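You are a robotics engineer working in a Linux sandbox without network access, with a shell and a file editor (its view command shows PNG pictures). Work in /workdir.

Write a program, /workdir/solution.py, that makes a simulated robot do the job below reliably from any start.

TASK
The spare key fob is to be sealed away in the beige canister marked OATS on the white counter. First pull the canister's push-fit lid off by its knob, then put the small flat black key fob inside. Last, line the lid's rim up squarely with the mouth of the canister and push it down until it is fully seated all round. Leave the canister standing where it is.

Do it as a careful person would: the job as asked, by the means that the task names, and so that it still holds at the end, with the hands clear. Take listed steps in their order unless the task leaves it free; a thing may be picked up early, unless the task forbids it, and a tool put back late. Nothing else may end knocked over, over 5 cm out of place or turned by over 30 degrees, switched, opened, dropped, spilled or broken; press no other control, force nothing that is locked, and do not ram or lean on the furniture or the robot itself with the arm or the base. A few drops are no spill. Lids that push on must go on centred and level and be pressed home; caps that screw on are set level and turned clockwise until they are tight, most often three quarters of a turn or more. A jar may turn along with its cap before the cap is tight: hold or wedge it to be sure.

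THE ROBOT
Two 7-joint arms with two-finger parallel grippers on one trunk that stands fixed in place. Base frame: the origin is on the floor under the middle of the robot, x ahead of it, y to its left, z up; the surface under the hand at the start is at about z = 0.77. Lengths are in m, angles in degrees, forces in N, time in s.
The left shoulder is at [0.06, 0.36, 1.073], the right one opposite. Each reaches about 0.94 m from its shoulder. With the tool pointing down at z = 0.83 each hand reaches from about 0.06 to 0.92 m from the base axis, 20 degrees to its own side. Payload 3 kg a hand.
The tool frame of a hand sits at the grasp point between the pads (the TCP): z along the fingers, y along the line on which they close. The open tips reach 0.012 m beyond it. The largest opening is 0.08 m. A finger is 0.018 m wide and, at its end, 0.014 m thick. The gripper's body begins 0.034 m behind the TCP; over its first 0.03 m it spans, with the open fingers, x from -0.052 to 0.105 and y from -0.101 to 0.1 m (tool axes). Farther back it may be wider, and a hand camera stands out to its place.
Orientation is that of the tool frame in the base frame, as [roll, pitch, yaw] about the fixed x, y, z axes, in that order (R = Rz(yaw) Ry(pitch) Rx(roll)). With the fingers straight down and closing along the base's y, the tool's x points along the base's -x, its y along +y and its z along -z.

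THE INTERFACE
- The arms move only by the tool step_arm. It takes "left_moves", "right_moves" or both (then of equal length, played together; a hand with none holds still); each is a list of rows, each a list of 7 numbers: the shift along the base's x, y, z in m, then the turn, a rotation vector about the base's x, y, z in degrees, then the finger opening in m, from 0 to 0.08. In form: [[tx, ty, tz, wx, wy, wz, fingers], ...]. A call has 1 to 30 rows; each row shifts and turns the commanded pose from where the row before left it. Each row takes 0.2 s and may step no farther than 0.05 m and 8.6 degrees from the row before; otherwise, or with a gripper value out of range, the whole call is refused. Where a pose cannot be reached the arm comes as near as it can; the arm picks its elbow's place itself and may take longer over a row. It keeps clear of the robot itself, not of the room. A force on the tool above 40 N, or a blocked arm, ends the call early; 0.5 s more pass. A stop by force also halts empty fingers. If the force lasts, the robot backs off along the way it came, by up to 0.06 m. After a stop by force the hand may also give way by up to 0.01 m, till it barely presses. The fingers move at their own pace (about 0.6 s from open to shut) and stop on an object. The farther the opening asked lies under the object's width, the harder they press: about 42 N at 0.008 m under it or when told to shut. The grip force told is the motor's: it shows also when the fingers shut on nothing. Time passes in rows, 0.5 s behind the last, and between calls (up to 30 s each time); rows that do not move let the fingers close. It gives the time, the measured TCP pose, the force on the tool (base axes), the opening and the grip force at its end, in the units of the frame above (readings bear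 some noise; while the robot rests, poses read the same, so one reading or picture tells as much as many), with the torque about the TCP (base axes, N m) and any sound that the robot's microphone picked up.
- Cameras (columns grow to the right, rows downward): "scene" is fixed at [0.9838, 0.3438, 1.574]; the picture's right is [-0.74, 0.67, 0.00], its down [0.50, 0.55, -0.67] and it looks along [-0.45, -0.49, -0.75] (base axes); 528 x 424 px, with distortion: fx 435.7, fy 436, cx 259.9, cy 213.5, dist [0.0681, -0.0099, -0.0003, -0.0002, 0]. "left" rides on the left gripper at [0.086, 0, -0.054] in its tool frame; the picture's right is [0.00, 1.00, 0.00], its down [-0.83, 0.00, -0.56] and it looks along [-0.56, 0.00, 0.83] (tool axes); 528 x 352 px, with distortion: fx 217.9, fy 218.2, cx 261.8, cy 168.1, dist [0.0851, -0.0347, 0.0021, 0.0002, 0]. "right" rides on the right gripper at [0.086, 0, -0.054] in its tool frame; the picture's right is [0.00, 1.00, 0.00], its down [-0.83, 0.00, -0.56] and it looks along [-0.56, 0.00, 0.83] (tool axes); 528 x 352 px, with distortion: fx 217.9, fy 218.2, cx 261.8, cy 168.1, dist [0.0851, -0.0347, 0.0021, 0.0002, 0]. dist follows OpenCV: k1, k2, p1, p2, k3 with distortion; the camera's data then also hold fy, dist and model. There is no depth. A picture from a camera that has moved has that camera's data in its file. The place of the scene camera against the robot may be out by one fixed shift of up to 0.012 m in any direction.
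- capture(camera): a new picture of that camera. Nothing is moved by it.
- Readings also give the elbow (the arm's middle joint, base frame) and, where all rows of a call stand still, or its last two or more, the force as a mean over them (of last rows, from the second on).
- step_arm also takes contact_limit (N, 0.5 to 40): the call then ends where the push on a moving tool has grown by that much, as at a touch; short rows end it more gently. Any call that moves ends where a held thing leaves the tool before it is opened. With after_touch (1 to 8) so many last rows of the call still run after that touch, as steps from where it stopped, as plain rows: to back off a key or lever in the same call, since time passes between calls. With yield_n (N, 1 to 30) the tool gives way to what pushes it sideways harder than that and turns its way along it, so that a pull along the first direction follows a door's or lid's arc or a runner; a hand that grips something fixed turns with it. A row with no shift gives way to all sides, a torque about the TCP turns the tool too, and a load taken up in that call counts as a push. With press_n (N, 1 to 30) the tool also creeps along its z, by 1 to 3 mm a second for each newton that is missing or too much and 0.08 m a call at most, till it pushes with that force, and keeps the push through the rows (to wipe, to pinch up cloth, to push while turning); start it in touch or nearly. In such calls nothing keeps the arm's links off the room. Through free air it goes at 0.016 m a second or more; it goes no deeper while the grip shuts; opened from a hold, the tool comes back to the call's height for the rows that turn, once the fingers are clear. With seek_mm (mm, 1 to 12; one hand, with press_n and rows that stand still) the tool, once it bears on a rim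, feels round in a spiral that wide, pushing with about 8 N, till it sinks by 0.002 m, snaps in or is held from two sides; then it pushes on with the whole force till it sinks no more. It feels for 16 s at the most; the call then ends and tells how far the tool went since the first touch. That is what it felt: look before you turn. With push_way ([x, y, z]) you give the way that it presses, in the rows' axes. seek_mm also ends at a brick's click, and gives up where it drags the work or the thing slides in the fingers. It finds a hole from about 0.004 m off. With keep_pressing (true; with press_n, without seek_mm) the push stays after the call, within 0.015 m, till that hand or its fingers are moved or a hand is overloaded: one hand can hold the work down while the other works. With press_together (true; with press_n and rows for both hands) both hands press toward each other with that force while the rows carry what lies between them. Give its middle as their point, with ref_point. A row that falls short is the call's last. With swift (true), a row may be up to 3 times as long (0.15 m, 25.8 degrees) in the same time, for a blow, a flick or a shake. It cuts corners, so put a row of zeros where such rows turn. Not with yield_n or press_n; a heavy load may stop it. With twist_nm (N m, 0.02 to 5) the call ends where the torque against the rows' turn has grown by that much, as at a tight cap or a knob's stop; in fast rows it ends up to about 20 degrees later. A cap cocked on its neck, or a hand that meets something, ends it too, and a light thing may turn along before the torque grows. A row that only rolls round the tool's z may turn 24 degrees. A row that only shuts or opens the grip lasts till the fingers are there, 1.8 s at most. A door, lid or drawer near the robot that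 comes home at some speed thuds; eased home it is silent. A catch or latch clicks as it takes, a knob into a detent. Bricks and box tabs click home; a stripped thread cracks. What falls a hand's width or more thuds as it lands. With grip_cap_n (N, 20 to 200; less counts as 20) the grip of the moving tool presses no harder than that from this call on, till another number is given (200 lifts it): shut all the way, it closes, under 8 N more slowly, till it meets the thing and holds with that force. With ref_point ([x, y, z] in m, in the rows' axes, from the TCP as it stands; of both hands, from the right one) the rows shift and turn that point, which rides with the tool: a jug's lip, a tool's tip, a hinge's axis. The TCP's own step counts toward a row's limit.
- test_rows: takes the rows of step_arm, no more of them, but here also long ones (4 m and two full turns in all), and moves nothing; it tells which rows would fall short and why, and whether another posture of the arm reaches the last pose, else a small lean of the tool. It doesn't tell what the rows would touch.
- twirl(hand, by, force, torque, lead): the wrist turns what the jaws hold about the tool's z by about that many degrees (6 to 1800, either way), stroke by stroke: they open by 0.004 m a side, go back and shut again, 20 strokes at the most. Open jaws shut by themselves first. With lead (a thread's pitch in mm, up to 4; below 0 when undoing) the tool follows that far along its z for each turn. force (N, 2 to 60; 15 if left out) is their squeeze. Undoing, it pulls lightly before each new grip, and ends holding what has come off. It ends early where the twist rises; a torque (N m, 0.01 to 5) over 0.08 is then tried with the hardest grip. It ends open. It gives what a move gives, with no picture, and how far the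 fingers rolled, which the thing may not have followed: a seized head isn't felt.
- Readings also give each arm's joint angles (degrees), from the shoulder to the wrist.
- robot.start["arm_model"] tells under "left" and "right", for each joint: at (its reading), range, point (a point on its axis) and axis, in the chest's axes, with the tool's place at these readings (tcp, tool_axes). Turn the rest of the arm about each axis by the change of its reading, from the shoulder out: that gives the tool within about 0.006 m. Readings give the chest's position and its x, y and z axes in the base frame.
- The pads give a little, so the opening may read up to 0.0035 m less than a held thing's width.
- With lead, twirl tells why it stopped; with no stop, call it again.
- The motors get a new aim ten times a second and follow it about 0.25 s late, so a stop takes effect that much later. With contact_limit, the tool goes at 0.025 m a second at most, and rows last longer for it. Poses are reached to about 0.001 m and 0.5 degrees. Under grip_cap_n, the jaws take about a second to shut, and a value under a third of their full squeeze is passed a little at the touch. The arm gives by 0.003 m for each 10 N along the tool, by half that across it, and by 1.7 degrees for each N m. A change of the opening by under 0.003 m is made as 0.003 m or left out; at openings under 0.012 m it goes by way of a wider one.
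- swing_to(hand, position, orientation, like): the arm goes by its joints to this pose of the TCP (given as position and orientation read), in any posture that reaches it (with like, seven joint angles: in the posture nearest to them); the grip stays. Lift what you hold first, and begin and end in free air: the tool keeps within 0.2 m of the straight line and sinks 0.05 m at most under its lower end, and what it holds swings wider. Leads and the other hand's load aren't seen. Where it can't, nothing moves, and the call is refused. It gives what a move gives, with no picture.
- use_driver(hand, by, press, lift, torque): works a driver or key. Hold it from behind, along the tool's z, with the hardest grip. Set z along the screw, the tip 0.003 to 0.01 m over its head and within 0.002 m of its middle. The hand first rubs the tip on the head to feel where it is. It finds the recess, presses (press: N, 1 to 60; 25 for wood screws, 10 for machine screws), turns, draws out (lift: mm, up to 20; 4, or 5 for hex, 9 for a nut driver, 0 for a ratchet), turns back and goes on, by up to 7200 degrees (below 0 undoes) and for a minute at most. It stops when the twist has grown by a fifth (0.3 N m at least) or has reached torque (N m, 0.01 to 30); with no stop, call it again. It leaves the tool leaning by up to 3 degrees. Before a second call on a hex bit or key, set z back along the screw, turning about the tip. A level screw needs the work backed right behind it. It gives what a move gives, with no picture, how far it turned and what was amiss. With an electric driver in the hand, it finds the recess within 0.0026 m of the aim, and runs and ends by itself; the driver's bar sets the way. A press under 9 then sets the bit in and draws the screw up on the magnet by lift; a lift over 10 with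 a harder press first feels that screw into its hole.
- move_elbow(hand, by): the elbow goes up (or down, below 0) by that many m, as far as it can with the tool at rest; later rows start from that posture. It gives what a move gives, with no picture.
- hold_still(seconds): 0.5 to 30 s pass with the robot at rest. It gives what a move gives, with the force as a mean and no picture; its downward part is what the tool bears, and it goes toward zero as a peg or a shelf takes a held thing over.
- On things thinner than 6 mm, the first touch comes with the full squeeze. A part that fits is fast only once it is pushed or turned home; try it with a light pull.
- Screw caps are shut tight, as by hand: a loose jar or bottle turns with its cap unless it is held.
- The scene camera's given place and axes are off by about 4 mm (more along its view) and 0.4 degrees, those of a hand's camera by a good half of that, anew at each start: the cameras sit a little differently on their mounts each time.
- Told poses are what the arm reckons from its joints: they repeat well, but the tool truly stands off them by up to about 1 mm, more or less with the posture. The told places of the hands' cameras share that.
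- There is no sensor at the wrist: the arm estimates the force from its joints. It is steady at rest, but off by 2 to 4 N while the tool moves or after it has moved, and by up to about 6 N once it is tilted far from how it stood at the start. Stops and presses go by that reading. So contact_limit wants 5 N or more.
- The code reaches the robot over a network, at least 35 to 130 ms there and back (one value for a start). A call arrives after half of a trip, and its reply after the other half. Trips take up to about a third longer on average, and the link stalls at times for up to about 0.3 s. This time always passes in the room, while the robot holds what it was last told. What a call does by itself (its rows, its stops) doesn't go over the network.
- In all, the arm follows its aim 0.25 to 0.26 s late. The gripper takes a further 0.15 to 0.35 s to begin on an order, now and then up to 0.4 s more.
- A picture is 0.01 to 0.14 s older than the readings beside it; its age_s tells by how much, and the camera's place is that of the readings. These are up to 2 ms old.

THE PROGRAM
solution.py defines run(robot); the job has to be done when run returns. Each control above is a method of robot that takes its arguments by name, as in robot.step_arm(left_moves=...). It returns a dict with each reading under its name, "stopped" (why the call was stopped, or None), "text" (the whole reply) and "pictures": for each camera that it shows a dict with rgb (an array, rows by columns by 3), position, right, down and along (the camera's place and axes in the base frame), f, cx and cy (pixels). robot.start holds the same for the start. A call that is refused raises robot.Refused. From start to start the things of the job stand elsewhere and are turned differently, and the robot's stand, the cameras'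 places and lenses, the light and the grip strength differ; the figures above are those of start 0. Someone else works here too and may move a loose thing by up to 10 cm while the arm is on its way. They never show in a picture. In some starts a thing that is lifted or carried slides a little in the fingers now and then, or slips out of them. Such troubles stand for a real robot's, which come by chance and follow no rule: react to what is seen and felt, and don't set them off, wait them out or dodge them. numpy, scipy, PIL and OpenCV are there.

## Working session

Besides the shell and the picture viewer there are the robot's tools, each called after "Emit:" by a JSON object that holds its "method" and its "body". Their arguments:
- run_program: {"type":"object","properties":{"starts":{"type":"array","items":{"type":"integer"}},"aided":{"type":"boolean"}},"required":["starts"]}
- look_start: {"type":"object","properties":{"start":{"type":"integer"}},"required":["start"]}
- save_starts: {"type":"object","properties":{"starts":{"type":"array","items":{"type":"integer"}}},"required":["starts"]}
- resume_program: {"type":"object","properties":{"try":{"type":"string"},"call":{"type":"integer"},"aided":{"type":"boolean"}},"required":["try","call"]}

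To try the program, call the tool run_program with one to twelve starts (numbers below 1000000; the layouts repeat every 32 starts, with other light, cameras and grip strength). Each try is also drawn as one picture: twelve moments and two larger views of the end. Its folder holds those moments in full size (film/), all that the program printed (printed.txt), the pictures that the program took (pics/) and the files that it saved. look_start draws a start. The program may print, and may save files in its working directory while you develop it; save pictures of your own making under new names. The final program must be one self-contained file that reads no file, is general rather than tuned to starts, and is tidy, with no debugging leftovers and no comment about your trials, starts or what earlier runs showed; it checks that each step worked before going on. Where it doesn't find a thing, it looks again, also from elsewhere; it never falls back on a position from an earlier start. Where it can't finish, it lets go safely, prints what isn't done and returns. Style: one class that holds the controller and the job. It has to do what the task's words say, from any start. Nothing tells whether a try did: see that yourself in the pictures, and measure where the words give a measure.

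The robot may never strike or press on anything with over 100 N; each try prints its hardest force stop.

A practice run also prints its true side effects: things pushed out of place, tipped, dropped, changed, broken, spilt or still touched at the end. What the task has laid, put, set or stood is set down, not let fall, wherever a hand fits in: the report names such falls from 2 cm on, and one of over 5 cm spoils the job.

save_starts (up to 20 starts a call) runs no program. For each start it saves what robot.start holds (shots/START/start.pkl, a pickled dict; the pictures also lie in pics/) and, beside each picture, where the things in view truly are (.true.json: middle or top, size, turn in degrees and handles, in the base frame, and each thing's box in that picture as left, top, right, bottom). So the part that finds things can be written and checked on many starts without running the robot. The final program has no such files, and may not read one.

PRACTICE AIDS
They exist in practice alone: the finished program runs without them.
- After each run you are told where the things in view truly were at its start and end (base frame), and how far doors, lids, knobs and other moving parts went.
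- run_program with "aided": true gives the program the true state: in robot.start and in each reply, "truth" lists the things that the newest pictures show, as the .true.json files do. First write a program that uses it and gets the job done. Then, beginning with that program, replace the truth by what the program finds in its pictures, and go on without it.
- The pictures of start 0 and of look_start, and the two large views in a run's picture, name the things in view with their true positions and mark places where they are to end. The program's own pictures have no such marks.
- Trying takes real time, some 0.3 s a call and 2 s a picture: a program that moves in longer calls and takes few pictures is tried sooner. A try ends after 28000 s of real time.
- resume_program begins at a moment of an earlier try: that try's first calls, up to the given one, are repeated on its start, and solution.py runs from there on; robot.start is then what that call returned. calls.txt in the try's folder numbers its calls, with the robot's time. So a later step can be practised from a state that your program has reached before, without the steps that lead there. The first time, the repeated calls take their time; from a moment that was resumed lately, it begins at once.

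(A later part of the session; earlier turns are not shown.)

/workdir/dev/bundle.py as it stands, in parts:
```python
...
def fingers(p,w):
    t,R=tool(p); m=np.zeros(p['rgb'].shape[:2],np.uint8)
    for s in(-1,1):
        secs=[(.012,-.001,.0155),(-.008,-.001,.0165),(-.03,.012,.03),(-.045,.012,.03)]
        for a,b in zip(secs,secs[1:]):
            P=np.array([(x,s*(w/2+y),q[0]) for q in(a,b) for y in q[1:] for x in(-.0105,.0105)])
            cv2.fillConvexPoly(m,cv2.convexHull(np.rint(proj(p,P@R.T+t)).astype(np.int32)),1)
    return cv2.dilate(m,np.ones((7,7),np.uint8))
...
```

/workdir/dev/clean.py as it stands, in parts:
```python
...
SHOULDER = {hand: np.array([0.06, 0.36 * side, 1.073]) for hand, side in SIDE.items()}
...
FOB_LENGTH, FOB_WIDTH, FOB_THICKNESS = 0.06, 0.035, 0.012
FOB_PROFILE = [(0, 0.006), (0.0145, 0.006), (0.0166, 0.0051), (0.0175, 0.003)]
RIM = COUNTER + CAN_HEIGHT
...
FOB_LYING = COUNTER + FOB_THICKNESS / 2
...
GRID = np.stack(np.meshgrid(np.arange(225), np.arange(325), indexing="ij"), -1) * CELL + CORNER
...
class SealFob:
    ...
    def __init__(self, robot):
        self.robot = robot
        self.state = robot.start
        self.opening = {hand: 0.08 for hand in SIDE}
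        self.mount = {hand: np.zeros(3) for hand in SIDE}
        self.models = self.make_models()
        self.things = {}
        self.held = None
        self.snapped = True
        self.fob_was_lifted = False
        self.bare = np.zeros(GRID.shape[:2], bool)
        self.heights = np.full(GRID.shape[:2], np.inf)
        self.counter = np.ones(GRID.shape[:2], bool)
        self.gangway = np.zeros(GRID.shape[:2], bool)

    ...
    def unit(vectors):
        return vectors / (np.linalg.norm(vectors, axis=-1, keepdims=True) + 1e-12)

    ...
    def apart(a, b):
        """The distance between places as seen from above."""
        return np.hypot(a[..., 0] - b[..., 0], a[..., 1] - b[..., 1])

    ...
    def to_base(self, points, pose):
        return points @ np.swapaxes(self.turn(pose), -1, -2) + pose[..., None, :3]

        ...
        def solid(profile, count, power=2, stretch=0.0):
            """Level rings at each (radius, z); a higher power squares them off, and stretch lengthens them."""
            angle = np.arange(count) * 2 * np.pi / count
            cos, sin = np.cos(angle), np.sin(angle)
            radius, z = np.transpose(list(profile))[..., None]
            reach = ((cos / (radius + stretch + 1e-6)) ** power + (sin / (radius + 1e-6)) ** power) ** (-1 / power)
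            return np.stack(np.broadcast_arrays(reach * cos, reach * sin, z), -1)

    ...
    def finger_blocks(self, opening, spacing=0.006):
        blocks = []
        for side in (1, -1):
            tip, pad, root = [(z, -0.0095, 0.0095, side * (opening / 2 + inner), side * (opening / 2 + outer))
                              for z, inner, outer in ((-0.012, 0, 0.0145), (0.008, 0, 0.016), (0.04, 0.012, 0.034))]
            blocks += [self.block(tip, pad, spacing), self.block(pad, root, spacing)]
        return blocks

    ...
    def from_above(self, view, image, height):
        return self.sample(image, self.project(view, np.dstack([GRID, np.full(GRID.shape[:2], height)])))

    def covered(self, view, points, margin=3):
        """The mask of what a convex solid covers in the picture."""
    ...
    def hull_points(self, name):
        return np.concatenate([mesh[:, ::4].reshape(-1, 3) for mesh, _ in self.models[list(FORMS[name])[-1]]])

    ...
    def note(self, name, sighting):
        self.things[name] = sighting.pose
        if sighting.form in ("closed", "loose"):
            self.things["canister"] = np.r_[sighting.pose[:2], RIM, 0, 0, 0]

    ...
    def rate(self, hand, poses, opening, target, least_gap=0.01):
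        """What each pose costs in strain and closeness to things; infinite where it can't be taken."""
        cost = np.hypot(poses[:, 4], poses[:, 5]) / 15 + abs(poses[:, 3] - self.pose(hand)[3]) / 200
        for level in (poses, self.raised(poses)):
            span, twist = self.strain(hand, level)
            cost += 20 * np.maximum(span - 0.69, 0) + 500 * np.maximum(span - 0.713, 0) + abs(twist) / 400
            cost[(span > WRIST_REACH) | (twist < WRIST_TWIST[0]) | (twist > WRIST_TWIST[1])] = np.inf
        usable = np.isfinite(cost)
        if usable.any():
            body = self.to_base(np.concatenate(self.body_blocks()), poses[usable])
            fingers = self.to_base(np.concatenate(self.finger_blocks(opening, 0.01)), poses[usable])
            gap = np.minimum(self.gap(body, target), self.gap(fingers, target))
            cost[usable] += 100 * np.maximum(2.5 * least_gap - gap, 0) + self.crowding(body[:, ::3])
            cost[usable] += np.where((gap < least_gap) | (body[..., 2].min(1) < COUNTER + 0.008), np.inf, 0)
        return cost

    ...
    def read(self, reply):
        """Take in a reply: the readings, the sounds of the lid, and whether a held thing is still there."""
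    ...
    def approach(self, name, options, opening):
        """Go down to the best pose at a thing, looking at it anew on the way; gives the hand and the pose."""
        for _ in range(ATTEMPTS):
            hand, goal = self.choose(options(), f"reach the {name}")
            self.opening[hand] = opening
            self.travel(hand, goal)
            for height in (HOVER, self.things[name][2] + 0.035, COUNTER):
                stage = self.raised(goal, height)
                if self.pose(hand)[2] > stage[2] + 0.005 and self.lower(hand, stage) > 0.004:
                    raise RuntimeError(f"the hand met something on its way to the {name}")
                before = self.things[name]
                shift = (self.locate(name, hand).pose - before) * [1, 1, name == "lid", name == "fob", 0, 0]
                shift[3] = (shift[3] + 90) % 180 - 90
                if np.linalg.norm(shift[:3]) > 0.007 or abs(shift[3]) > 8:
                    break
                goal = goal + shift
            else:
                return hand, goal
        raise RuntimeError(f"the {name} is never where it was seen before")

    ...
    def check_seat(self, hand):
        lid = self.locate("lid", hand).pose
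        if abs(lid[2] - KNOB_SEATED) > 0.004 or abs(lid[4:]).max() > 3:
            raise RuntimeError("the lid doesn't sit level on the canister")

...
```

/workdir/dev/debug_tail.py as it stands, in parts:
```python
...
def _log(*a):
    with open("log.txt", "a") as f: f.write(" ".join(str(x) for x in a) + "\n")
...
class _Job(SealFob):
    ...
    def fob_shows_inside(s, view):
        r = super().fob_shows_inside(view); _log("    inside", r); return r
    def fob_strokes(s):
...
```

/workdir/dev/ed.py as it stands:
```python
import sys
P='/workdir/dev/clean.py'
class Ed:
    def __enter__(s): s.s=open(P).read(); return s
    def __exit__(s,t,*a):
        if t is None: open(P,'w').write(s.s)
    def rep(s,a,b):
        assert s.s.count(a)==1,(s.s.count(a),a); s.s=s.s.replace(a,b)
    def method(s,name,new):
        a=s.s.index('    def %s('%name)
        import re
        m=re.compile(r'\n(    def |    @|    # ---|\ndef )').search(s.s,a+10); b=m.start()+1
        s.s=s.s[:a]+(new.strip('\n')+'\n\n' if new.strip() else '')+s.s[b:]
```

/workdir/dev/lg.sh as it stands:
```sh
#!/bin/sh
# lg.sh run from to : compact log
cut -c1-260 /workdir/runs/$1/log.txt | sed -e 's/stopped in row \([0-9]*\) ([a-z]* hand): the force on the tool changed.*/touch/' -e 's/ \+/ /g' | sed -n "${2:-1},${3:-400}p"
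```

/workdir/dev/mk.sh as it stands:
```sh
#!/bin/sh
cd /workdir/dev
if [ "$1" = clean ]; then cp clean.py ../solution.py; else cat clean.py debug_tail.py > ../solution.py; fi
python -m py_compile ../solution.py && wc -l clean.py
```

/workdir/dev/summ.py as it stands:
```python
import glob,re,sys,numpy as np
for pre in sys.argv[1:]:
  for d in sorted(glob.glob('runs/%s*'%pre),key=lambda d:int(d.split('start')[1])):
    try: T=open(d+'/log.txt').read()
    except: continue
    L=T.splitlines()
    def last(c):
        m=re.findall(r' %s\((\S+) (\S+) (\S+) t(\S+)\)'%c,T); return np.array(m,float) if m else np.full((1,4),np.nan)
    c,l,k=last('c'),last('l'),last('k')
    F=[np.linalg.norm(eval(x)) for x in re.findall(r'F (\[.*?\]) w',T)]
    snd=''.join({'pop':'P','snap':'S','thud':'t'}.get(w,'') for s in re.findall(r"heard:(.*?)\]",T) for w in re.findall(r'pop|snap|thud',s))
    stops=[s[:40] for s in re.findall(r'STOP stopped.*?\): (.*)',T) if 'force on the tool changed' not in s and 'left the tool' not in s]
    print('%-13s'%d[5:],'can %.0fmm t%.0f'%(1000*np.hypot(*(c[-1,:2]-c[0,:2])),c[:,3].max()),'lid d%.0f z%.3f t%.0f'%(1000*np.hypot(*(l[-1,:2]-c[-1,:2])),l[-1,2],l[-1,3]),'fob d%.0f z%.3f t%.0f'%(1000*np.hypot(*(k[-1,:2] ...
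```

View /workdir/t.png

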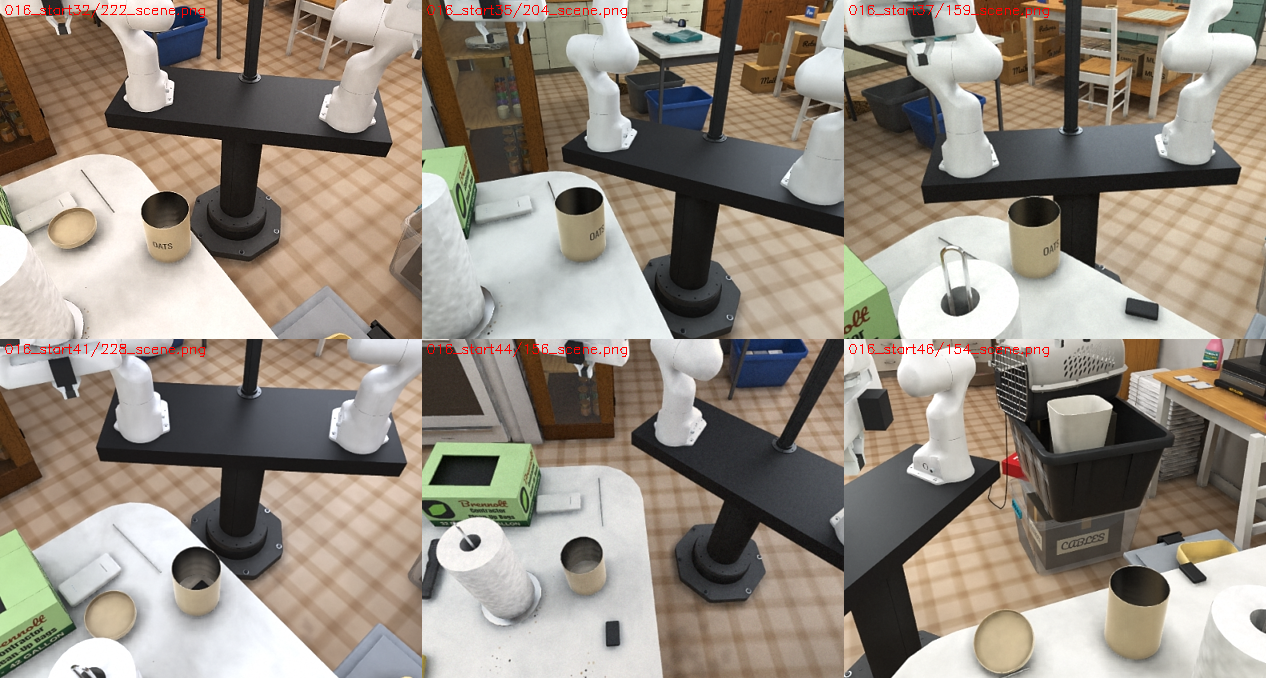

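```bash
cd /workdir; n=$(grep -n "met something" runs/016_start35/log.txt | head -1 | cut -d: -f1); dev/lg.sh 016_start35 $((n-12)) $((n+14)) | cut -c1-190; for s in 38 39; do grep "left the tool" runs/016_start$s/log.txt | sed -e 's/ \+/ /g' -e 's/F \[.*\] w/w/' -e 's/: the held.*one//' | cut -c1-200; done
```

```text
 CHOOSE reach the lid {'left': inf, 'right': 2.46}
 -> right [0.7695 -0.3872 0.8119|-12.2 0.0 0.0] [ 0.624 10. ]
62 88s r 9 [0.7690 -0.3867 0.9905|-12.4 -0.1 -0.1] F [0.4, 0.0, 1.0] w 0.0503 q7 9.0 c(0.592 -0.120 0.837 t0) l(0.775 -0.390 0.792 t0) k(0.591 -0.123 0.780 t0)
63 capture right
 see lid lying right [0.7765 -0.3898 0.8075|-0.0 -0.5 -0.5] 237/237 err mm [ 1.5 0.2 -1.5]
 CHOOSE reach the lid {'left': inf, 'right': 2.39}
 -> right [0.7765 -0.3898 0.8105|-12.4 0.0 0.0] [ 0.632 10. ]
65 90s r 2 [0.7771 -0.3906 0.9891|-12.3 0.3 0.2] F [-0.6, -0.6, 0.6] w 0.0503 q7 8.5 c(0.592 -0.120 0.837 t0) l(0.775 -0.390 0.792 t0) k(0.591 -0.123 0.780 t0)
66 capture right
 see lid lying right [0.7768 -0.3900 0.8074|0.0 -0.7 -0.4] 247/247 err mm [ 1.8 0. -1.6]
67 96s r 30 c [0.7776 -0.3906 0.8799|-12.3 -0.1 -0.3] F [0.2, 0.6, 2.1] w 0.0503 q7 8.5 STOP touch
68 97s r 8 c [0.7778 -0.3908 0.8798|-12.3 -0.1 -0.3] F [0.4, 0.3, 2.2] w 0.0503 q7 8.5 STOP touch
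TROUBLE RuntimeError: the hand met something on its way to the lid ['run', 'close_canister', 'seat_lid', 'take_lid', 'take', 'approach']
69 99s r 0 [0.7779 -0.3908 0.8799|-12.3 -0.1 -0.3] F [0.0, 0.5, 2.2] w 0.0503 q7 8.5 c(0.592 -0.120 0.837 t0) l(0.775 -0.390 0.792 t0) k(0.591 -0.123 0.780 t0)
70 102s r 12 [0.4789 -0.3600 1.1991|25.0 0.1 0.1] F [1.7, -1.0, 0.1] w 0.0503 q7 -24.3 c(0.592 -0.120 0.837 t0) l(0.775 -0.390 0.792 t0) k(0.591 -0.123 0.780 t0)
71 capture right
72 capture left
73 capture scene
74 105s l 7 [0.6586 0.1990 1.2006|-14.9 -0.1 0.2] F [-2.0, 1.0, -1.2] w 0.0799 q7 -0.1 c(0.592 -0.120 0.837 t0) l(0.775 -0.390 0.792 t0) k(0.591 -0.123 0.780 t0)
75 capture left
 see lid lying left [0.7693 -0.3883 0.8089|-0.0 0.4 0.1] 100/100 err mm [-5.7 1.7 -0.1]
76 capture right
 see canister open right [0.5954 -0.1218 0.9049|-0.0 -0.0 0.0] 256/256 err mm [ 3.4 -1.8 -0.1]
 CHOOSE reach the lid {'left': inf, 'right': 2.49}
77 108s l 7 [0.4807 0.3612 1.1993|-25.2 -0.0 -0.4] F [-0.8, -0.4, -1.2] w 0.0799 q7 -21.7 c(0.592 -0.120 0.837 t0) l(0.775 -0.390 0.792 t0) k(0.591 -0.123 0.780 t0)
 -> right [0.7693 -0.3883 0.8119|-12.3 0.0 0.0] [ 0.624 10. ]
79 110s r 9 [0.7698 -0.3874 0.9906|-12.1 0.1 0.1] F [-0.2, 0.2, 0.8] w 0.0503 q7 8.7 c(0.592 -0.120 0.837 t0) l(0.775 -0.390 0.792 t0) k(0.591 -0.123 0.780 t0)
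59 93s r 6 [0.7452 -0.0694 0.8278|-86.8 -0.0 0.0] w 0.0 q7 115.6 STOP stopped in row 6 (right hand) c(0.655 -0.179 0.837 t0) l(0.745 -0.070 0.792 t0) k(0.662 -0.177 0.780 t0)
35 62s l 10 [0.8150 0.0478 0.9536|-17.9 9.2 0.0] w 0.0 q7 7.0 STOP stopped in row 9 (left hand) c(0.655 -0.134 0.837 t0) l(0.489 -0.155 0.792 t0) k(0.812 0.049 0.776 t0)
77 122s l 9 [0.4890 -0.1567 0.9102|-40.4 0.3 -0.2] w 0.0 q7 15.7 STOP stopped in row 5 (left hand) c(0.656 -0.134 0.837 t0) l(0.486 -0.155 0.792 t0) k(0.655 -0.131 0.780 t0)
92 149s l 9 [0.4861 -0.1561 0.9645|-40.8 0.1 0.1] w 0.0 q7 15.1 STOP stopped in row 8 (left hand) ['heard: thud'] c(0.656 -0.134 0.837 t0) l(0.491 -0.154 0.792 t0) k(0.655 -0.131 0.780 t0)
```

View /workdir/runs/016_start35/film.png

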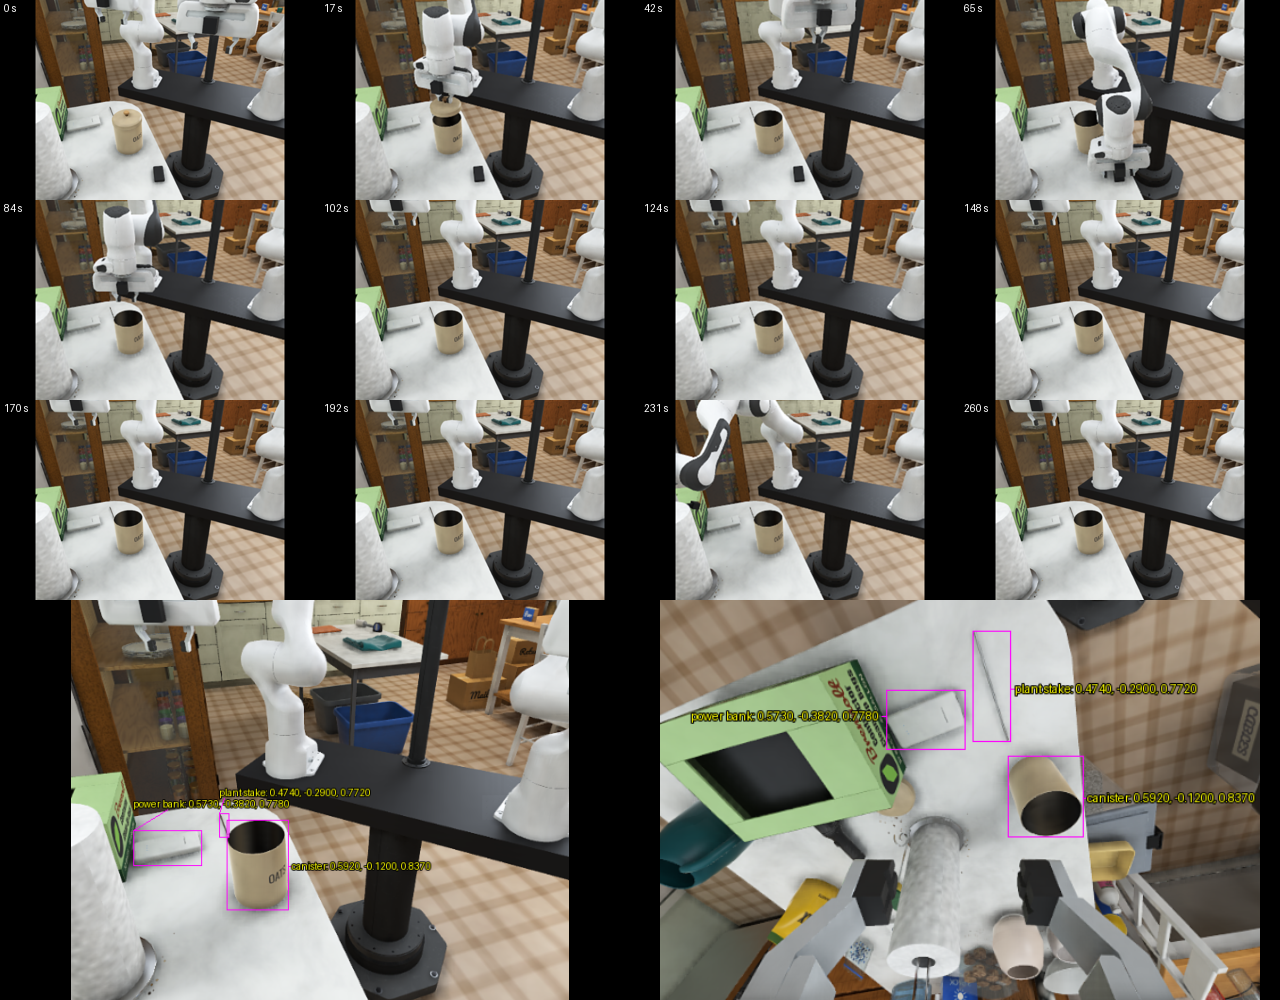

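```bash
cd /workdir/dev; cat > e3.py <<'EOF'
from ed import Ed
with Ed() as e:
    e.rep("""        self.held = None
        self.snapped = True
""","""        self.held = None
        self.blocked = []
        self.snapped = True
""")
    e.rep("""        usable = np.isfinite(cost)
        if usable.any():
            body = self.to_base""","""        for pose in self.blocked:
            cost += 5 * (abs(poses - pose) < [0.03, 0.03, 0.03, 25, 10, 10]).all(1)
        usable = np.isfinite(cost)
        if usable.any():
            body = self.to_base""")
    e.rep("""                    raise RuntimeError(f"the hand met something on its way to the {name}")
""","""                    self.blocked.append(goal)
                    raise RuntimeError(f"the hand met something on its way to the {name}")
""")
s=open('debug_tail.py').read()
s=s.replace('''        r = super().fob_shows_inside(view); _log("    inside", r); return r''','''        r = super().fob_shows_inside(view); can = s.things["canister"]
        mouth = s.covered(view, s.to_base(s.models["open"][0][0], can), -2) & ~view.hidden
        floor = s.from_above(view, np.where(mouth, view.tone[..., 0], np.nan), FOB_LYING + 0.006)
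        floor = floor[(s.apart(GRID, can) < 0.04) & np.isfinite(floor)]
        _log("    inside", r, len(floor), np.percentile(floor, [5, 25, 50, 90]).round(2) if len(floor) else "", (floor < np.percentile(floor, 90) - 0.9).sum() if len(floor) else ""); return r''')
open('debug_tail.py','w').write(s)
EOF
python e3.py; ./mk.sh; cd ..; grep -c "inside False" runs/01[456]*/log.txt | grep -v ":0"; cat dev/rp.py
cat > dev/inside_tiles.py <<'EOF'
import glob,re,sys,cv2,numpy as np,json
sys.path.insert(0,'dev')
tiles=[]
for d in sorted(glob.glob('runs/01[45]_*')):
    L=open(d+'/log.txt').read().splitlines()
    i=[k for k,l in enumerate(L) if 'inside' in l][0]
    n=sum('capture' in l for l in L[:i])
    caps=[l for l in L[:i] if 'capture' in l]
    print(d,caps[-1],L[i])
    break
import os; print(sorted(os.listdir(d+'/pics'))[:12])
EOF
python dev/inside_tiles.py
```

```text
1049 clean.py
from vis import *
import glob, os, re, ast
def job_at(path, width=.08):
    """a job whose hand stands where the picture was taken"""
    pic=load_pic(path); hand=os.path.basename(path).split('_')[1].split('.')[0]
    st=load_start(0)[0]; j=S.SealFob(R(st))
    poses={h:j.around(h,.2,60*S.SIDE[h],0) for h in S.SIDE}
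    if hand in S.SIDE:
        A=np.array([pic['right'],pic['down'],pic['along']]).T; c,s=np.cos(np.radians(34)),np.sin(np.radians(34))
        T=A@np.array([[0,1,0],[-c,0,-s],[-s,0,c]]); M=T@S.UPRIGHT; u,_,vt=np.linalg.svd(M); M=u@vt
        poses[hand]=np.r_[np.array(pic['position'])-M@S.CAMERA,j.angles(M,0)]
    j.pose=lambda h:poses[h]; j.width=lambda h:width
    d=os.path.dirname(path); 
    if hand in S.SIDE:
        p0=load_pic(d+f'/000_{hand}.png'); A=np.array([p0['right'],p0['down'],p0['along']]).T
        M=A@np.array([[0,1,0],[-c,0,-s],[-s,0,c]])@S.UPRIGHT; u,_,vt=np.linalg.svd(M); M=u@vt
        keep=poses[hand]; poses[hand]=np.r_[np.array(p0['position'])-M@S.CAMERA,j.angles(M,0)]; j.width=lambda h:.08
        j.calibrate(hand,p0); poses[hand]=keep; j.width=lambda h:width
    return j,j.look(hand,pic),pic
runs/014_start11 50   capture right     inside True
['000_left.json', '000_left.png', '000_right.json', '000_right.png', '000_scene.json', '000_scene.png', '005_right.json', '005_right.png', '007_right.json', '007_right.png', '009_right.json', '009_right.png']
```

```bash
cd /workdir/dev; awk 'length>120{print FILENAME":"FNR": "$0}' clean.py; python -m pyflakes clean.py 2>&1 | head; grep -n "LID_OVERLAP\|CAMERA\b\|KNOB_GRIP\|DRAG_COST\|HIGH\b\|WRIST_UP\|LID_RADIUS" clean.py | cut -c1-100
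```

```text
clean.py:170:         fob = solid([(radius, -z) for radius, z in FOB_PROFILE] + FOB_PROFILE[::-1], 96, 16, (FOB_LENGTH - FOB_WIDTH) / 2)
clean.py:323:         tolerance = np.maximum(0.0007 * view.focal[0] / np.linalg.norm(self.to_base(points, pose) - view.eye, axis=1), 0.8)
clean.py:507:             forearm = self.unit(forearm + line * np.cos(bend) - self.unit([0, 0, 1] - line[:, 2:] * line) * np.sin(bend))
clean.py:518:             distances.append(cv2.distanceTransform(1 - taken, cv2.DIST_L2, 5) - cv2.distanceTransform(taken, cv2.DIST_L2, 5))
python3.13: No module named pyflakes
18:CAMERA = np.array([-0.086, 0.0, 0.054])
20:WRIST_UP, WRIST_BACK = 0.207, 0.088
27:LID_RADIUS, LID_OVERLAP = 0.055, 0.014
33:KNOB_SEATED = RIM - LID_OVERLAP + KNOB_UP
75:HIGH = 1.2
77:KNOB_GRIP = 0.003
81:DRAG_COST = 4.0
498:        top = poses[:, :3] + WRIST_UP * up - SHOULDER[hand]
569:        grasps[..., 2] += KNOB_GRIP + 0.004 * np.sin(np.radians(grasps[..., 4]))
570:        seats = self.stances(hand, np.r_[self.things["canister"][:2], KNOB_SEATED + KNOB_GRIP], 
621:        worth_it = awkwardness(fob) - DRAG_COST
664:        cost = 30 * (1 - np.nan_to_num(self.mean_around(self.bare.astype(np.float32), 0, LID_RAD
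767:        return np.r_[SHOULDER[hand][:2] + radius * way, HIGH, yaw, 0, 0]
974:            above = self.shifted(seated, LID_OVERLAP + 0.005)
```

```bash
cd /workdir/dev; cat > e4.py <<'EOF'
from ed import Ed
with Ed() as e:
    e.rep("CAMERA = np.array([-0.086, 0.0, 0.054])\n","")
    e.rep("""        fob = solid([(radius, -z) for radius, z in FOB_PROFILE] + FOB_PROFILE[::-1], 96, 16, (FOB_LENGTH - FOB_WIDTH) / 2)
""","""        underside = [(radius, -z) for radius, z in FOB_PROFILE]
        fob = solid(underside + FOB_PROFILE[::-1], 96, 16, (FOB_LENGTH - FOB_WIDTH) / 2)
""")
    e.rep("""        tolerance = np.maximum(0.0007 * view.focal[0] / np.linalg.norm(self.to_base(points, pose) - view.eye, axis=1), 0.8)
""","""        distance = np.linalg.norm(self.to_base(points, pose) - view.eye, axis=1)
        tolerance = np.maximum(0.0007 * view.focal[0] / distance, 0.8)
""")
    e.rep("""            forearm = self.unit(forearm + line * np.cos(bend) - self.unit([0, 0, 1] - line[:, 2:] * line) * np.sin(bend))
""","""            elbow_side = self.unit([0, 0, 1] - line[:, 2:] * line)
            forearm = self.unit(forearm + line * np.cos(bend) - elbow_side * np.sin(bend))
""")
    e.rep("""            distances.append(cv2.distanceTransform(1 - taken, cv2.DIST_L2, 5) - cv2.distanceTransform(taken, cv2.DIST_L2, 5))
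""","""            outside, inside = (cv2.distanceTransform(mask, cv2.DIST_L2, 5) for mask in (1 - taken, taken))
            distances.append(outside - inside)
""")
    e.rep("""        lid = self.things["lid"]
        if lid[2] > RIM or self.apart(lid, self.things.get("fob", SHOULDER["left"])) < 0.09:
""","""        lid = self.things["lid"]
        in_the_way = "fob" in self.things and self.apart(lid, self.things["fob"]) < 0.09
        if lid[2] > RIM or in_the_way:
""")
    e.rep('''        """Pull the lid off by its knob and lay it on the counter."""''','''        """Pull the lid off by its knob and lay it on the counter, clear of the fob."""''')
    e.rep("""HOVER = RIM + 0.085
HIGH = 1.2
RELEASE = 0.006
KNOB_GRIP = 0.003
KNOB_OPENING = 0.05
TOUCH = 6.0
PRESS, PRESS_MOST = 15.0, 36.0
DRAG_COST = 4.0
ATTEMPTS = 8
""","""HOVER = RIM + 0.085              # height at which things are carried
HIGH = 1.2                       # height at which an empty hand waits, turns or searches
RELEASE = 0.006                  # how much wider the fingers open to let go
KNOB_GRIP = 0.003                # grasp point above the middle of the knob
KNOB_OPENING = 0.05
TOUCH = 6.0                      # newtons that count as a touch
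PRESS, PRESS_MOST = 15.0, 36.0   # newtons on the lid once it has snapped, and the most before that
DRAG_COST = 4.0                  # how much easier a grasp has to get for a drag to be worth it
ATTEMPTS = 8
""")
    e.rep("""WRIST_REACH = 0.718
WRIST_TWIST = (-203, 113)
""","""WRIST_REACH, WRIST_TWIST = 0.718, (-203, 113)
""")
    e.rep("""    def check_seat(self, hand):
""","""    def check_seat(self, hand):
        \"\"\"Make sure in a picture that the lid is level and as low as a seated one.\"\"\"
""")
    e.rep("""    def hull_points(self, name):
""","""    def hull_points(self, name):
        \"\"\"Points on the surface of a thing, in its own frame.\"\"\"
""")
    e.rep("""    def from_above(self, view, image, height):
""","""    def from_above(self, view, image, height):
        \"\"\"The image laid out on the grid, as if all in it were at one height.\"\"\"
""")
    e.rep("""    def note(self, name, sighting):
""","""    def note(self, name, sighting):
        \"\"\"Keep a thing's place; a lid on the canister also tells where that is.\"\"\"
""")
    e.rep("""    def finger_blocks(self, opening, spacing=0.006):
""","""    def finger_blocks(self, opening, spacing=0.006):
        \"\"\"The tips and shanks of both fingers.\"\"\"
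""")
EOF
python e4.py; sed -i 's/S\.CAMERA/np.array([-0.086,0,0.054])/g' *.py; awk 'length>120' clean.py; ./mk.sh
```

```text
1057 clean.py
```

Emit:
{"method": "run_program", "body": {"starts": [64,65,66,67,68,69,70,71,72,73,74,75], "aided": true}}

```text
start 64: the program ran to its end; ended at 148 s after 99 calls; force stops 0; side effects: none; picture: runs/017_start64/film.png
truly, at the start (base frame, m): canister middle [0.684, -0.117, 0.837], turned 92.0 degrees; key fob middle [0.807, 0.054, 0.776], turned 108.0 degrees; lid middle [0.684, -0.117, 0.913], turned 92.0 degrees; plant stake middle [0.544, -0.361, 0.772], turned -132.0 degrees; power bank middle [0.643, -0.453, 0.778], turned -133.0 degrees; paper towel roll middle [0.933, -0.311, 0.918], turned -135.0 degrees
truly, at the end (base frame, m): canister middle [0.685, -0.117, 0.837], turned 92.0 degrees; key fob middle [0.679, -0.112, 0.78], turned 150.0 degrees; lid middle [0.685, -0.117, 0.913], turned 107.0 degrees; plant stake middle [0.544, -0.361, 0.772], turned -132.0 degrees
truly, parts that move: litter bin lid turns from 0 (shut) to 80 (open) degrees: -0 at the start, -0 to -0 on the way, -0 at the end
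Done: the fob is in the canister and the lid is pressed home.
calls 99 sim 148.4 cpu 7

start 65: the program ran to its end; ended at 175 s after 119 calls; force stops 0; side effects: none; picture: runs/017_start65/film.png
truly, at the start (base frame, m): canister middle [0.581, -0.134, 0.837], turned -123.0 degrees; key fob middle [0.657, 0.025, 0.776], turned 152.0 degrees; lid middle [0.581, -0.134, 0.913], turned -123.0 degrees; power bank middle [0.573, -0.382, 0.778], turned -133.0 degrees; paper towel roll middle [0.863, -0.24, 0.918], turned -135.0 degrees; plant stake middle [0.474, -0.29, 0.772], turned -132.0 degrees; trash bag box middle [0.704, -0.562, 0.842], turned -139.0 degrees; paper towel stand middle [0.863, -0.24, 0.95], turned -95.0 degrees; pack of folded trash bags middle [0.704, -0.562, 0.828], turned -139.0 degrees
truly, at the end (base frame, m): canister middle [0.578, -0.135, 0.837], turned -123.0 degrees; key fob middle [0.578, -0.135, 0.78], turned 125.0 degrees; lid middle [0.578, -0.135, 0.912], turned -93.0 degrees; power bank middle [0.573, -0.382, 0.778], turned -133.0 degrees; plant stake middle [0.474, -0.29, 0.772], turned -132.0 degrees
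truly, parts that move: litter bin lid turns from 0 (shut) to 80 (open) degrees: -0 at the start, -0 to -0 on the way, -0 at the end
Trouble: the fob slipped from the fingers.
Done: the fob is in the canister and the lid is pressed home.
calls 119 sim 174.6 cpu 10

start 66: the program ran to its end; ended at 261 s after 166 calls; force stops 0; side effects: none; picture: runs/017_start66/film.png
truly, at the start (base frame, m): canister middle [0.746, -0.002, 0.837], turned -24.0 degrees; key fob middle [0.802, 0.117, 0.776], turned -45.0 degrees; lid middle [0.746, -0.002, 0.913], turned -24.0 degrees; plant stake middle [0.544, -0.29, 0.772], turned -132.0 degrees
truly, at the end (base frame, m): canister middle [0.747, -0.002, 0.837], turned -24.0 degrees; key fob middle [0.743, 0.0, 0.78], turned -27.0 degrees; plant stake middle [0.544, -0.29, 0.772], turned -132.0 degrees
truly, parts that move: litter bin lid turns from 0 (shut) to 80 (open) degrees: -0 at the start, -0 to -0 on the way, -0 at the end; litter bin clasp turns from 0 (shut) to 80 (open) degrees: -0 at the start, -0 to -0 on the way, -0 at the end
Trouble: there is no clear way to reach the fob.
Trouble: the fob slipped from the fingers.
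Done: the fob is in the canister and the lid is pressed home.
calls 166 sim 260.9 cpu 33

start 67: the program ran to its end; ended at 151 s after 96 calls; force stops 0; side effects: none; picture: runs/017_start67/film.png
truly, at the start (base frame, m): canister middle [0.595, -0.124, 0.837], turned 167.0 degrees; key fob middle [0.672, 0.045, 0.776], turned 32.0 degrees; lid middle [0.595, -0.124, 0.913], turned 167.0 degrees; power bank middle [0.573, -0.382, 0.778], turned -133.0 degrees; plant stake middle [0.474, -0.29, 0.772], turned -132.0 degrees; trash bag box middle [0.704, -0.562, 0.842], turned -139.0 degrees; pack of folded trash bags middle [0.704, -0.562, 0.828], turned -139.0 degrees
truly, at the end (base frame, m): canister middle [0.595, -0.124, 0.837], turned 167.0 degrees; lid middle [0.595, -0.124, 0.912], turned -121.0 degrees; power bank middle [0.573, -0.382, 0.778], turned -133.0 degrees; plant stake middle [0.474, -0.29, 0.772], turned -132.0 degrees
truly, parts that move: litter bin lid turns from 0 (shut) to 80 (open) degrees: -0 at the start, -0 to -0 on the way, -0 at the end
Done: the fob is in the canister and the lid is pressed home.
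calls 96 sim 150.7 cpu 7

start 68: the program ran to its end; ended at 128 s after 88 calls; force stops 0; side effects: none; picture: runs/017_start68/film.png
truly, at the start (base frame, m): canister middle [0.651, -0.197, 0.837], turned -166.0 degrees; key fob middle [0.743, 0.025, 0.776], turned -13.0 degrees; lid middle [0.651, -0.197, 0.913], turned -166.0 degrees; plant stake middle [0.509, -0.325, 0.772], turned -132.0 degrees; power bank middle [0.608, -0.417, 0.778], turned -133.0 degrees; paper towel roll middle [0.898, -0.276, 0.918], turned -135.0 degrees; paper towel stand middle [0.898, -0.276, 0.95], turned -95.0 degrees
truly, at the end (base frame, m): canister middle [0.651, -0.196, 0.837], turned -166.0 degrees; key fob middle [0.655, -0.197, 0.78], turned -4.0 degrees; lid middle [0.651, -0.196, 0.912], turned -78.0 degrees; plant stake middle [0.509, -0.325, 0.772], turned -132.0 degrees; power bank middle [0.608, -0.417, 0.778], turned -133.0 degrees
truly, parts that move: litter bin lid turns from 0 (shut) to 80 (open) degrees: -0 at the start, -0 to -0 on the way, -0 at the end
Done: the fob is in the canister and the lid is pressed home.
calls 88 sim 128.3 cpu 7

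start 69: the program ran to its end; ended at 179 s after 121 calls; force stops 0; side effects: none; picture: runs/017_start69/film.png
truly, at the start (base frame, m): canister middle [0.546, -0.181, 0.837], turned 129.0 degrees; key fob middle [0.697, 0.01, 0.776], turned -111.0 degrees; lid middle [0.546, -0.181, 0.913], turned 129.0 degrees; plant stake middle [0.509, -0.325, 0.772], turned -132.0 degrees
truly, at the end (base frame, m): canister middle [0.546, -0.18, 0.837], turned 129.0 degrees; key fob middle [0.54, -0.184, 0.78], turned -161.0 degrees; lid middle [0.546, -0.18, 0.912], turned 141.0 degrees; plant stake middle [0.509, -0.325, 0.772], turned -132.0 degrees; power bank middle [0.608, -0.417, 0.778], turned -133.0 degrees
truly, parts that move: litter bin lid turns from 0 (shut) to 80 (open) degrees: -0 at the start, -0 to -0 on the way, -0 at the end
Trouble: the lid slipped from the fingers.
Trouble: the lid slipped from the fingers.
Done: the fob is in the canister and the lid is pressed home.
calls 121 sim 178.6 cpu 10

start 70: the program ran to its end; ended at 144 s after 93 calls; force stops 0; side effects: none; picture: runs/017_start70/film.png
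truly, at the start (base frame, m): canister middle [0.654, -0.179, 0.837], turned 42.0 degrees; key fob middle [0.758, 0.058, 0.776], turned 84.0 degrees; lid middle [0.654, -0.179, 0.913], turned 42.0 degrees; plant stake middle [0.544, -0.29, 0.772], turned -132.0 degrees; power bank middle [0.643, -0.382, 0.778], turned -133.0 degrees
truly, at the end (base frame, m): canister middle [0.653, -0.179, 0.837], turned 43.0 degrees; key fob middle [0.652, -0.18, 0.78], turned 146.0 degrees; lid middle [0.653, -0.179, 0.912], turned 12.0 degrees; plant stake middle [0.544, -0.29, 0.772], turned -132.0 degrees
truly, parts that move: litter bin lid turns from 0 (shut) to 80 (open) degrees: -0 at the start, -0 to -0 on the way, -0 at the end
Done: the fob is in the canister and the lid is pressed home.
calls 93 sim 144.4 cpu 7

start 71: the program ran to its end; ended at 137 s after 89 calls; force stops 0; side effects: none; picture: runs/017_start71/film.png
truly, at the start (base frame, m): canister middle [0.655, -0.134, 0.837], turned -58.0 degrees; key fob middle [0.813, 0.048, 0.776], turned 162.0 degrees; lid middle [0.655, -0.134, 0.913], turned -58.0 degrees; power bank middle [0.608, -0.346, 0.778], turned -133.0 degrees; plant stake middle [0.509, -0.255, 0.772], turned -132.0 degrees; trash bag box middle [0.739, -0.527, 0.842], turned -139.0 degrees; pack of folded trash bags middle [0.739, -0.527, 0.828], turned -139.0 degrees; paper towel roll middle [0.898, -0.205, 0.918], turned -135.0 degrees
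truly, at the end (base frame, m): canister middle [0.655, -0.133, 0.837], turned -58.0 degrees; lid middle [0.655, -0.133, 0.912], turned -43.0 degrees; power bank middle [0.608, -0.346, 0.778], turned -133.0 degrees; plant stake middle [0.509, -0.255, 0.772], turned -132.0 degrees
truly, parts that move: litter bin lid turns from 0 (shut) to 80 (open) degrees: -0 at the start, -0 to -0 on the way, -0 at the end
Done: the fob is in the canister and the lid is pressed home.
calls 89 sim 137.3 cpu 7

start 72: the program ran to its end; ended at 147 s after 96 calls; force stops 0; side effects: none; picture: runs/017_start72/film.png
truly, at the start (base frame, m): canister middle [0.704, -0.082, 0.837], turned -124.0 degrees; key fob middle [0.86, 0.16, 0.776], turned -70.0 degrees; lid middle [0.704, -0.082, 0.913], turned -124.0 degrees; plant stake middle [0.545, -0.29, 0.772], turned -132.0 degrees; power bank middle [0.644, -0.382, 0.778], turned -133.0 degrees
truly, at the end (base frame, m): canister middle [0.704, -0.083, 0.837], turned -124.0 degrees; plant stake middle [0.545, -0.29, 0.772], turned -132.0 degrees
truly, parts that move: litter bin lid turns from 0 (shut) to 80 (open) degrees: -0 at the start, -0 to -0 on the way, -0 at the end; litter bin clasp turns from 0 (shut) to 80 (open) degrees: -0 at the start, -0 to -0 on the way, -0 at the end
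Done: the fob is in the canister and the lid is pressed home.
calls 96 sim 147.2 cpu 7

start 73: the program ran to its end; ended at 178 s after 104 calls; force stops 0; side effects: none; picture: runs/017_start73/film.png
truly, at the start (base frame, m): canister middle [0.664, -0.121, 0.837], turned -5.0 degrees; key fob middle [0.737, 0.024, 0.776], turned 155.0 degrees; lid middle [0.664, -0.121, 0.913], turned -5.0 degrees; plant stake middle [0.544, -0.29, 0.772], turned -132.0 degrees; power bank middle [0.643, -0.382, 0.778], turned -133.0 degrees
truly, at the end (base frame, m): canister middle [0.664, -0.121, 0.837], turned -4.0 degrees; key fob middle [0.664, -0.118, 0.78], turned 145.0 degrees; lid middle [0.664, -0.121, 0.912], turned 10.0 degrees; plant stake middle [0.544, -0.29, 0.772], turned -132.0 degrees
truly, parts that move: litter bin lid turns from 0 (shut) to 80 (open) degrees: -0 at the start, -0 to -0 on the way, -0 at the end
Done: the fob is in the canister and the lid is pressed home.
calls 104 sim 178.3 cpu 20

start 74: the program ran to its end; ended at 188 s after 111 calls; force stops 0; side effects: none; picture: runs/017_start74/film.png
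truly, at the start (base frame, m): canister middle [0.717, -0.092, 0.837], turned 49.0 degrees; key fob middle [0.711, 0.052, 0.776], turned -3.0 degrees; paper towel roll middle [0.863, -0.24, 0.918], turned -135.0 degrees; lid middle [0.717, -0.092, 0.913], turned 49.0 degrees; power bank middle [0.573, -0.382, 0.778], turned -133.0 degrees; paper towel stand middle [0.863, -0.24, 0.95], turned -95.0 degrees; trash bag box middle [0.704, -0.562, 0.842], turned -139.0 degrees; plant stake middle [0.474, -0.29, 0.772], turned -132.0 degrees; pack of folded trash bags middle [0.704, -0.562, 0.828], turned -139.0 degrees
truly, at the end (base frame, m): canister middle [0.718, -0.092, 0.837], turned 49.0 degrees; key fob middle [0.717, -0.092, 0.78], turned -34.0 degrees; power bank middle [0.573, -0.382, 0.778], turned -133.0 degrees; plant stake middle [0.474, -0.29, 0.772], turned -132.0 degrees
truly, parts that move: litter bin lid turns from 0 (shut) to 80 (open) degrees: -0 at the start, -0 to -0 on the way, -0 at the end; litter bin clasp turns from 0 (shut) to 80 (open) degrees: -0 at the start, -0 to -0 on the way, -0 at the end
Done: the fob is in the canister and the lid is pressed home.
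calls 111 sim 187.9 cpu 20

start 75: the program ran to its end; ended at 135 s after 90 calls; force stops 0; side effects: none; picture: runs/017_start75/film.png
truly, at the start (base frame, m): canister middle [0.767, -0.188, 0.837], turned -125.0 degrees; key fob middle [0.724, -0.059, 0.776], turned -90.0 degrees; lid middle [0.767, -0.188, 0.913], turned -125.0 degrees
truly, at the end (base frame, m): canister middle [0.767, -0.188, 0.837], turned -125.0 degrees; key fob middle [0.762, -0.187, 0.78], turned -46.0 degrees; plant stake middle [0.544, -0.361, 0.772], turned -132.0 degrees; lid middle [0.767, -0.188, 0.912], turned -141.0 degrees
truly, parts that move: litter bin lid turns from 0 (shut) to 80 (open) degrees: -0 at the start, -0 to -0 on the way, -0 at the end
Done: the fob is in the canister and the lid is pressed home.
calls 90 sim 134.8 cpu 7
```

```bash
cd /workdir; python dev/summ.py 017; grep -h "inside" runs/017_*/log.txt; grep -E "CHOOSE|->|strokes|TROUBLE|left the tool" runs/017_start66/log.txt | sed -e 's/ \+/ /g' -e 's/F \[.*\] w/w/' -e 's/: the held.*one//' | cut -c1-200; grep -o "k([^)]*)" runs/017_start66/log.txt | uniq | head -20 | tr '\n' ' '
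```

```text
017_start64   can 1mm t0 lid d0 z0.913 t0 fob d8 z0.780 t0 F20 PtS drags 0 chooses 7 trouble 0 
017_start65   can 3mm t0 lid d0 z0.912 t0 fob d0 z0.780 t0 F18 PtS drags 0 chooses 10 trouble 1 
017_start66   can 1mm t0 lid d0 z0.912 t0 fob d4 z0.780 t0 F18 PttS drags 2 chooses 11 trouble 2 
017_start67   can 0mm t0 lid d0 z0.912 t0 fob d4 z0.780 t0 F18 PtS drags 0 chooses 6 trouble 0 
017_start68   can 1mm t0 lid d0 z0.912 t0 fob d4 z0.780 t0 F16 PS drags 0 chooses 6 trouble 0 
017_start69   can 1mm t0 lid d0 z0.912 t0 fob d7 z0.780 t0 F20 PttS drags 0 chooses 9 trouble 2 
017_start70   can 1mm t0 lid d0 z0.912 t0 fob d1 z0.780 t0 F17 PtS drags 0 chooses 7 trouble 0 
017_start71   can 1mm t0 lid d0 z0.912 t0 fob d8 z0.780 t0 F19 PtS drags 0 chooses 6 trouble 0 
017_start72   can 1mm t0 lid d0 z0.913 t0 fob d11 z0.780 t0 F18 PS drags 0 chooses 7 trouble 0 
017_start73   can 0mm t0 lid d0 z0.912 t0 fob d3 z0.780 t0 F19 PtS drags 1 chooses 7 trouble 0 
017_start74   can 1mm t0 lid d1 z0.912 t0 fob d1 z0.780 t0 F17 PS drags 1 chooses 7 trouble 0 
017_start75   can 0mm t0 lid d0 z0.912 t0 fob d5 z0.780 t0 F19 PtS drags 0 chooses 6 trouble 0 
    inside True 222 [-2.24 -2.07 -1.08 -0.68] 77
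    inside False 317 [-1.03 -0.92 -0.74 -0.49] 0
    inside True 233 [-2.43 -2.1  -1.29 -0.75] 97
    inside True 258 [-2.24 -2.04 -1.08 -0.59] 101
    inside True 232 [-2.25 -2.05 -1.04 -0.78] 92
    inside True 200 [-2.32 -2.16 -1.6  -0.72] 95
    inside True 247 [-2.25 -2.06 -1.13 -0.6 ] 92
    inside True 196 [-2.34 -2.01 -1.23 -0.69] 85
    inside True 239 [-2.32 -2.18 -1.02 -0.8 ] 88
    inside True 221 [-2.57 -2.25 -1.78 -0.65] 118
    inside True 239 [-2.34 -2.15 -1.19 -0.65] 102
    inside True 222 [-2.19 -2.   -1.19 -0.62] 90
    inside True 246 [-2.18 -1.94 -1.16 -0.62] 98
 CHOOSE reach the lid {'left': 0.79, 'right': 0.73}
 -> right [0.7461 -0.0030 0.9330|7.5 0.0 0.0] [ 0.689 20. ]
 CHOOSE set the lid down {'right': 0.91}
 -> right [0.6342 -0.1401 0.8114|7.2 -0.3 0.0] [ 0.531 13.612]
 strokes []
 CHOOSE reach the fob {'left': 4.36, 'right': inf}
 -> left [0.7905 0.1238 0.7845|-65.8 3.0 0.0] [ 0.678 -50.026]
 CHOOSE reach the fob {'left': inf, 'right': inf}
TROUBLE RuntimeError: there is no clear way to reach the fob ['run', 'put_fob_in', 'take', 'approach', 'choose', 'choose']
 strokes [[0.0, 0.08], [0.03, 0.07], [-0.03, 0.07], [0.05, 0.12]]
 CHOOSE reach the fob {'left': 9.23, 'right': inf}
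 -> left [0.8200 0.0553 0.7981|98.3 -50.0 10.0] [ 0.716 80.939]
 strokes []
 CHOOSE reach the fob {'left': 5.71, 'right': inf}
 -> left [0.8587 0.1172 0.7873|125.1 -39.0 0.0] [ 0.685 97.31 ]
67 121s l 10 [0.8585 0.1176 0.9485|124.3 -38.8 0.0] w 0.0 q7 111.9 STOP stopped in row 8 (left hand) ['heard: thud'] c(0.746 -0.002 0.837 t0) l(0.633 -0.140 0.792 t0) k(0.855 0.117 0.776 t0)
TROUBLE RuntimeError: the fob slipped from the fingers ['run', 'put_fob_in', 'take', 'go', 'move', 'read']
 strokes [[0.0, 0.04], [0.02, 0.04], [0.03, 0.03]]
 CHOOSE reach the fob {'left': 1.97, 'right': inf}
 -> left [0.8610 0.1032 0.7985|12.8 20.0 -10.0] [ 0.691 30.75 ]
 strokes []
 CHOOSE reach the fob {'left': 1.88, 'right': inf}
 -> left [0.8546 0.1556 0.7860|-36.7 15.0 0.0] [ 0.694 -28.838]
 CHOOSE reach the canister {'left': 0.22}
 -> left [0.7482 -0.0029 0.8793|-27.8 0.0 0.0] [0.69 0.009]
 CHOOSE reach the lid {'left': 0.51, 'right': 0.31}
 -> right [0.6346 -0.1413 0.8121|20.8 0.0 0.0] [ 0.53 -0. ]
 CHOOSE bring the lid to the canister {'right': 1.14}
 -> right [0.7465 -0.0027 0.9335|35.5 0.1 -4.8] [ 0.687 -4.968]
k(0.802 0.117 0.776 t0) k(0.858 0.041 0.776 t0) k(0.859 0.040 0.776 t0) k(0.858 0.040 0.776 t0) k(0.859 0.040 0.776 t0) k(0.859 0.119 0.776 t0) k(0.858 0.119 0.776 t0) k(0.859 0.117 0.776 t1) k(0.860 0.117 0.791 t1) k(0.855 0.117 0.776 t0) k(0.856 0.117 0.776 t0) k(0.856 0.116 0.776 t0) k(0.857 0.156 0.776 t0) k(0.855 0.157 0.776 t0) k(0.855 0.157 0.793 t0) k(0.855 0.157 0.981 t0) k(0.744 0.000 0.983 t15) k(0.744 -0.001 0.934 t15) k(0.744 -0.001 0.871 t15) k(0.742 0.000 0.780 t0) 
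```

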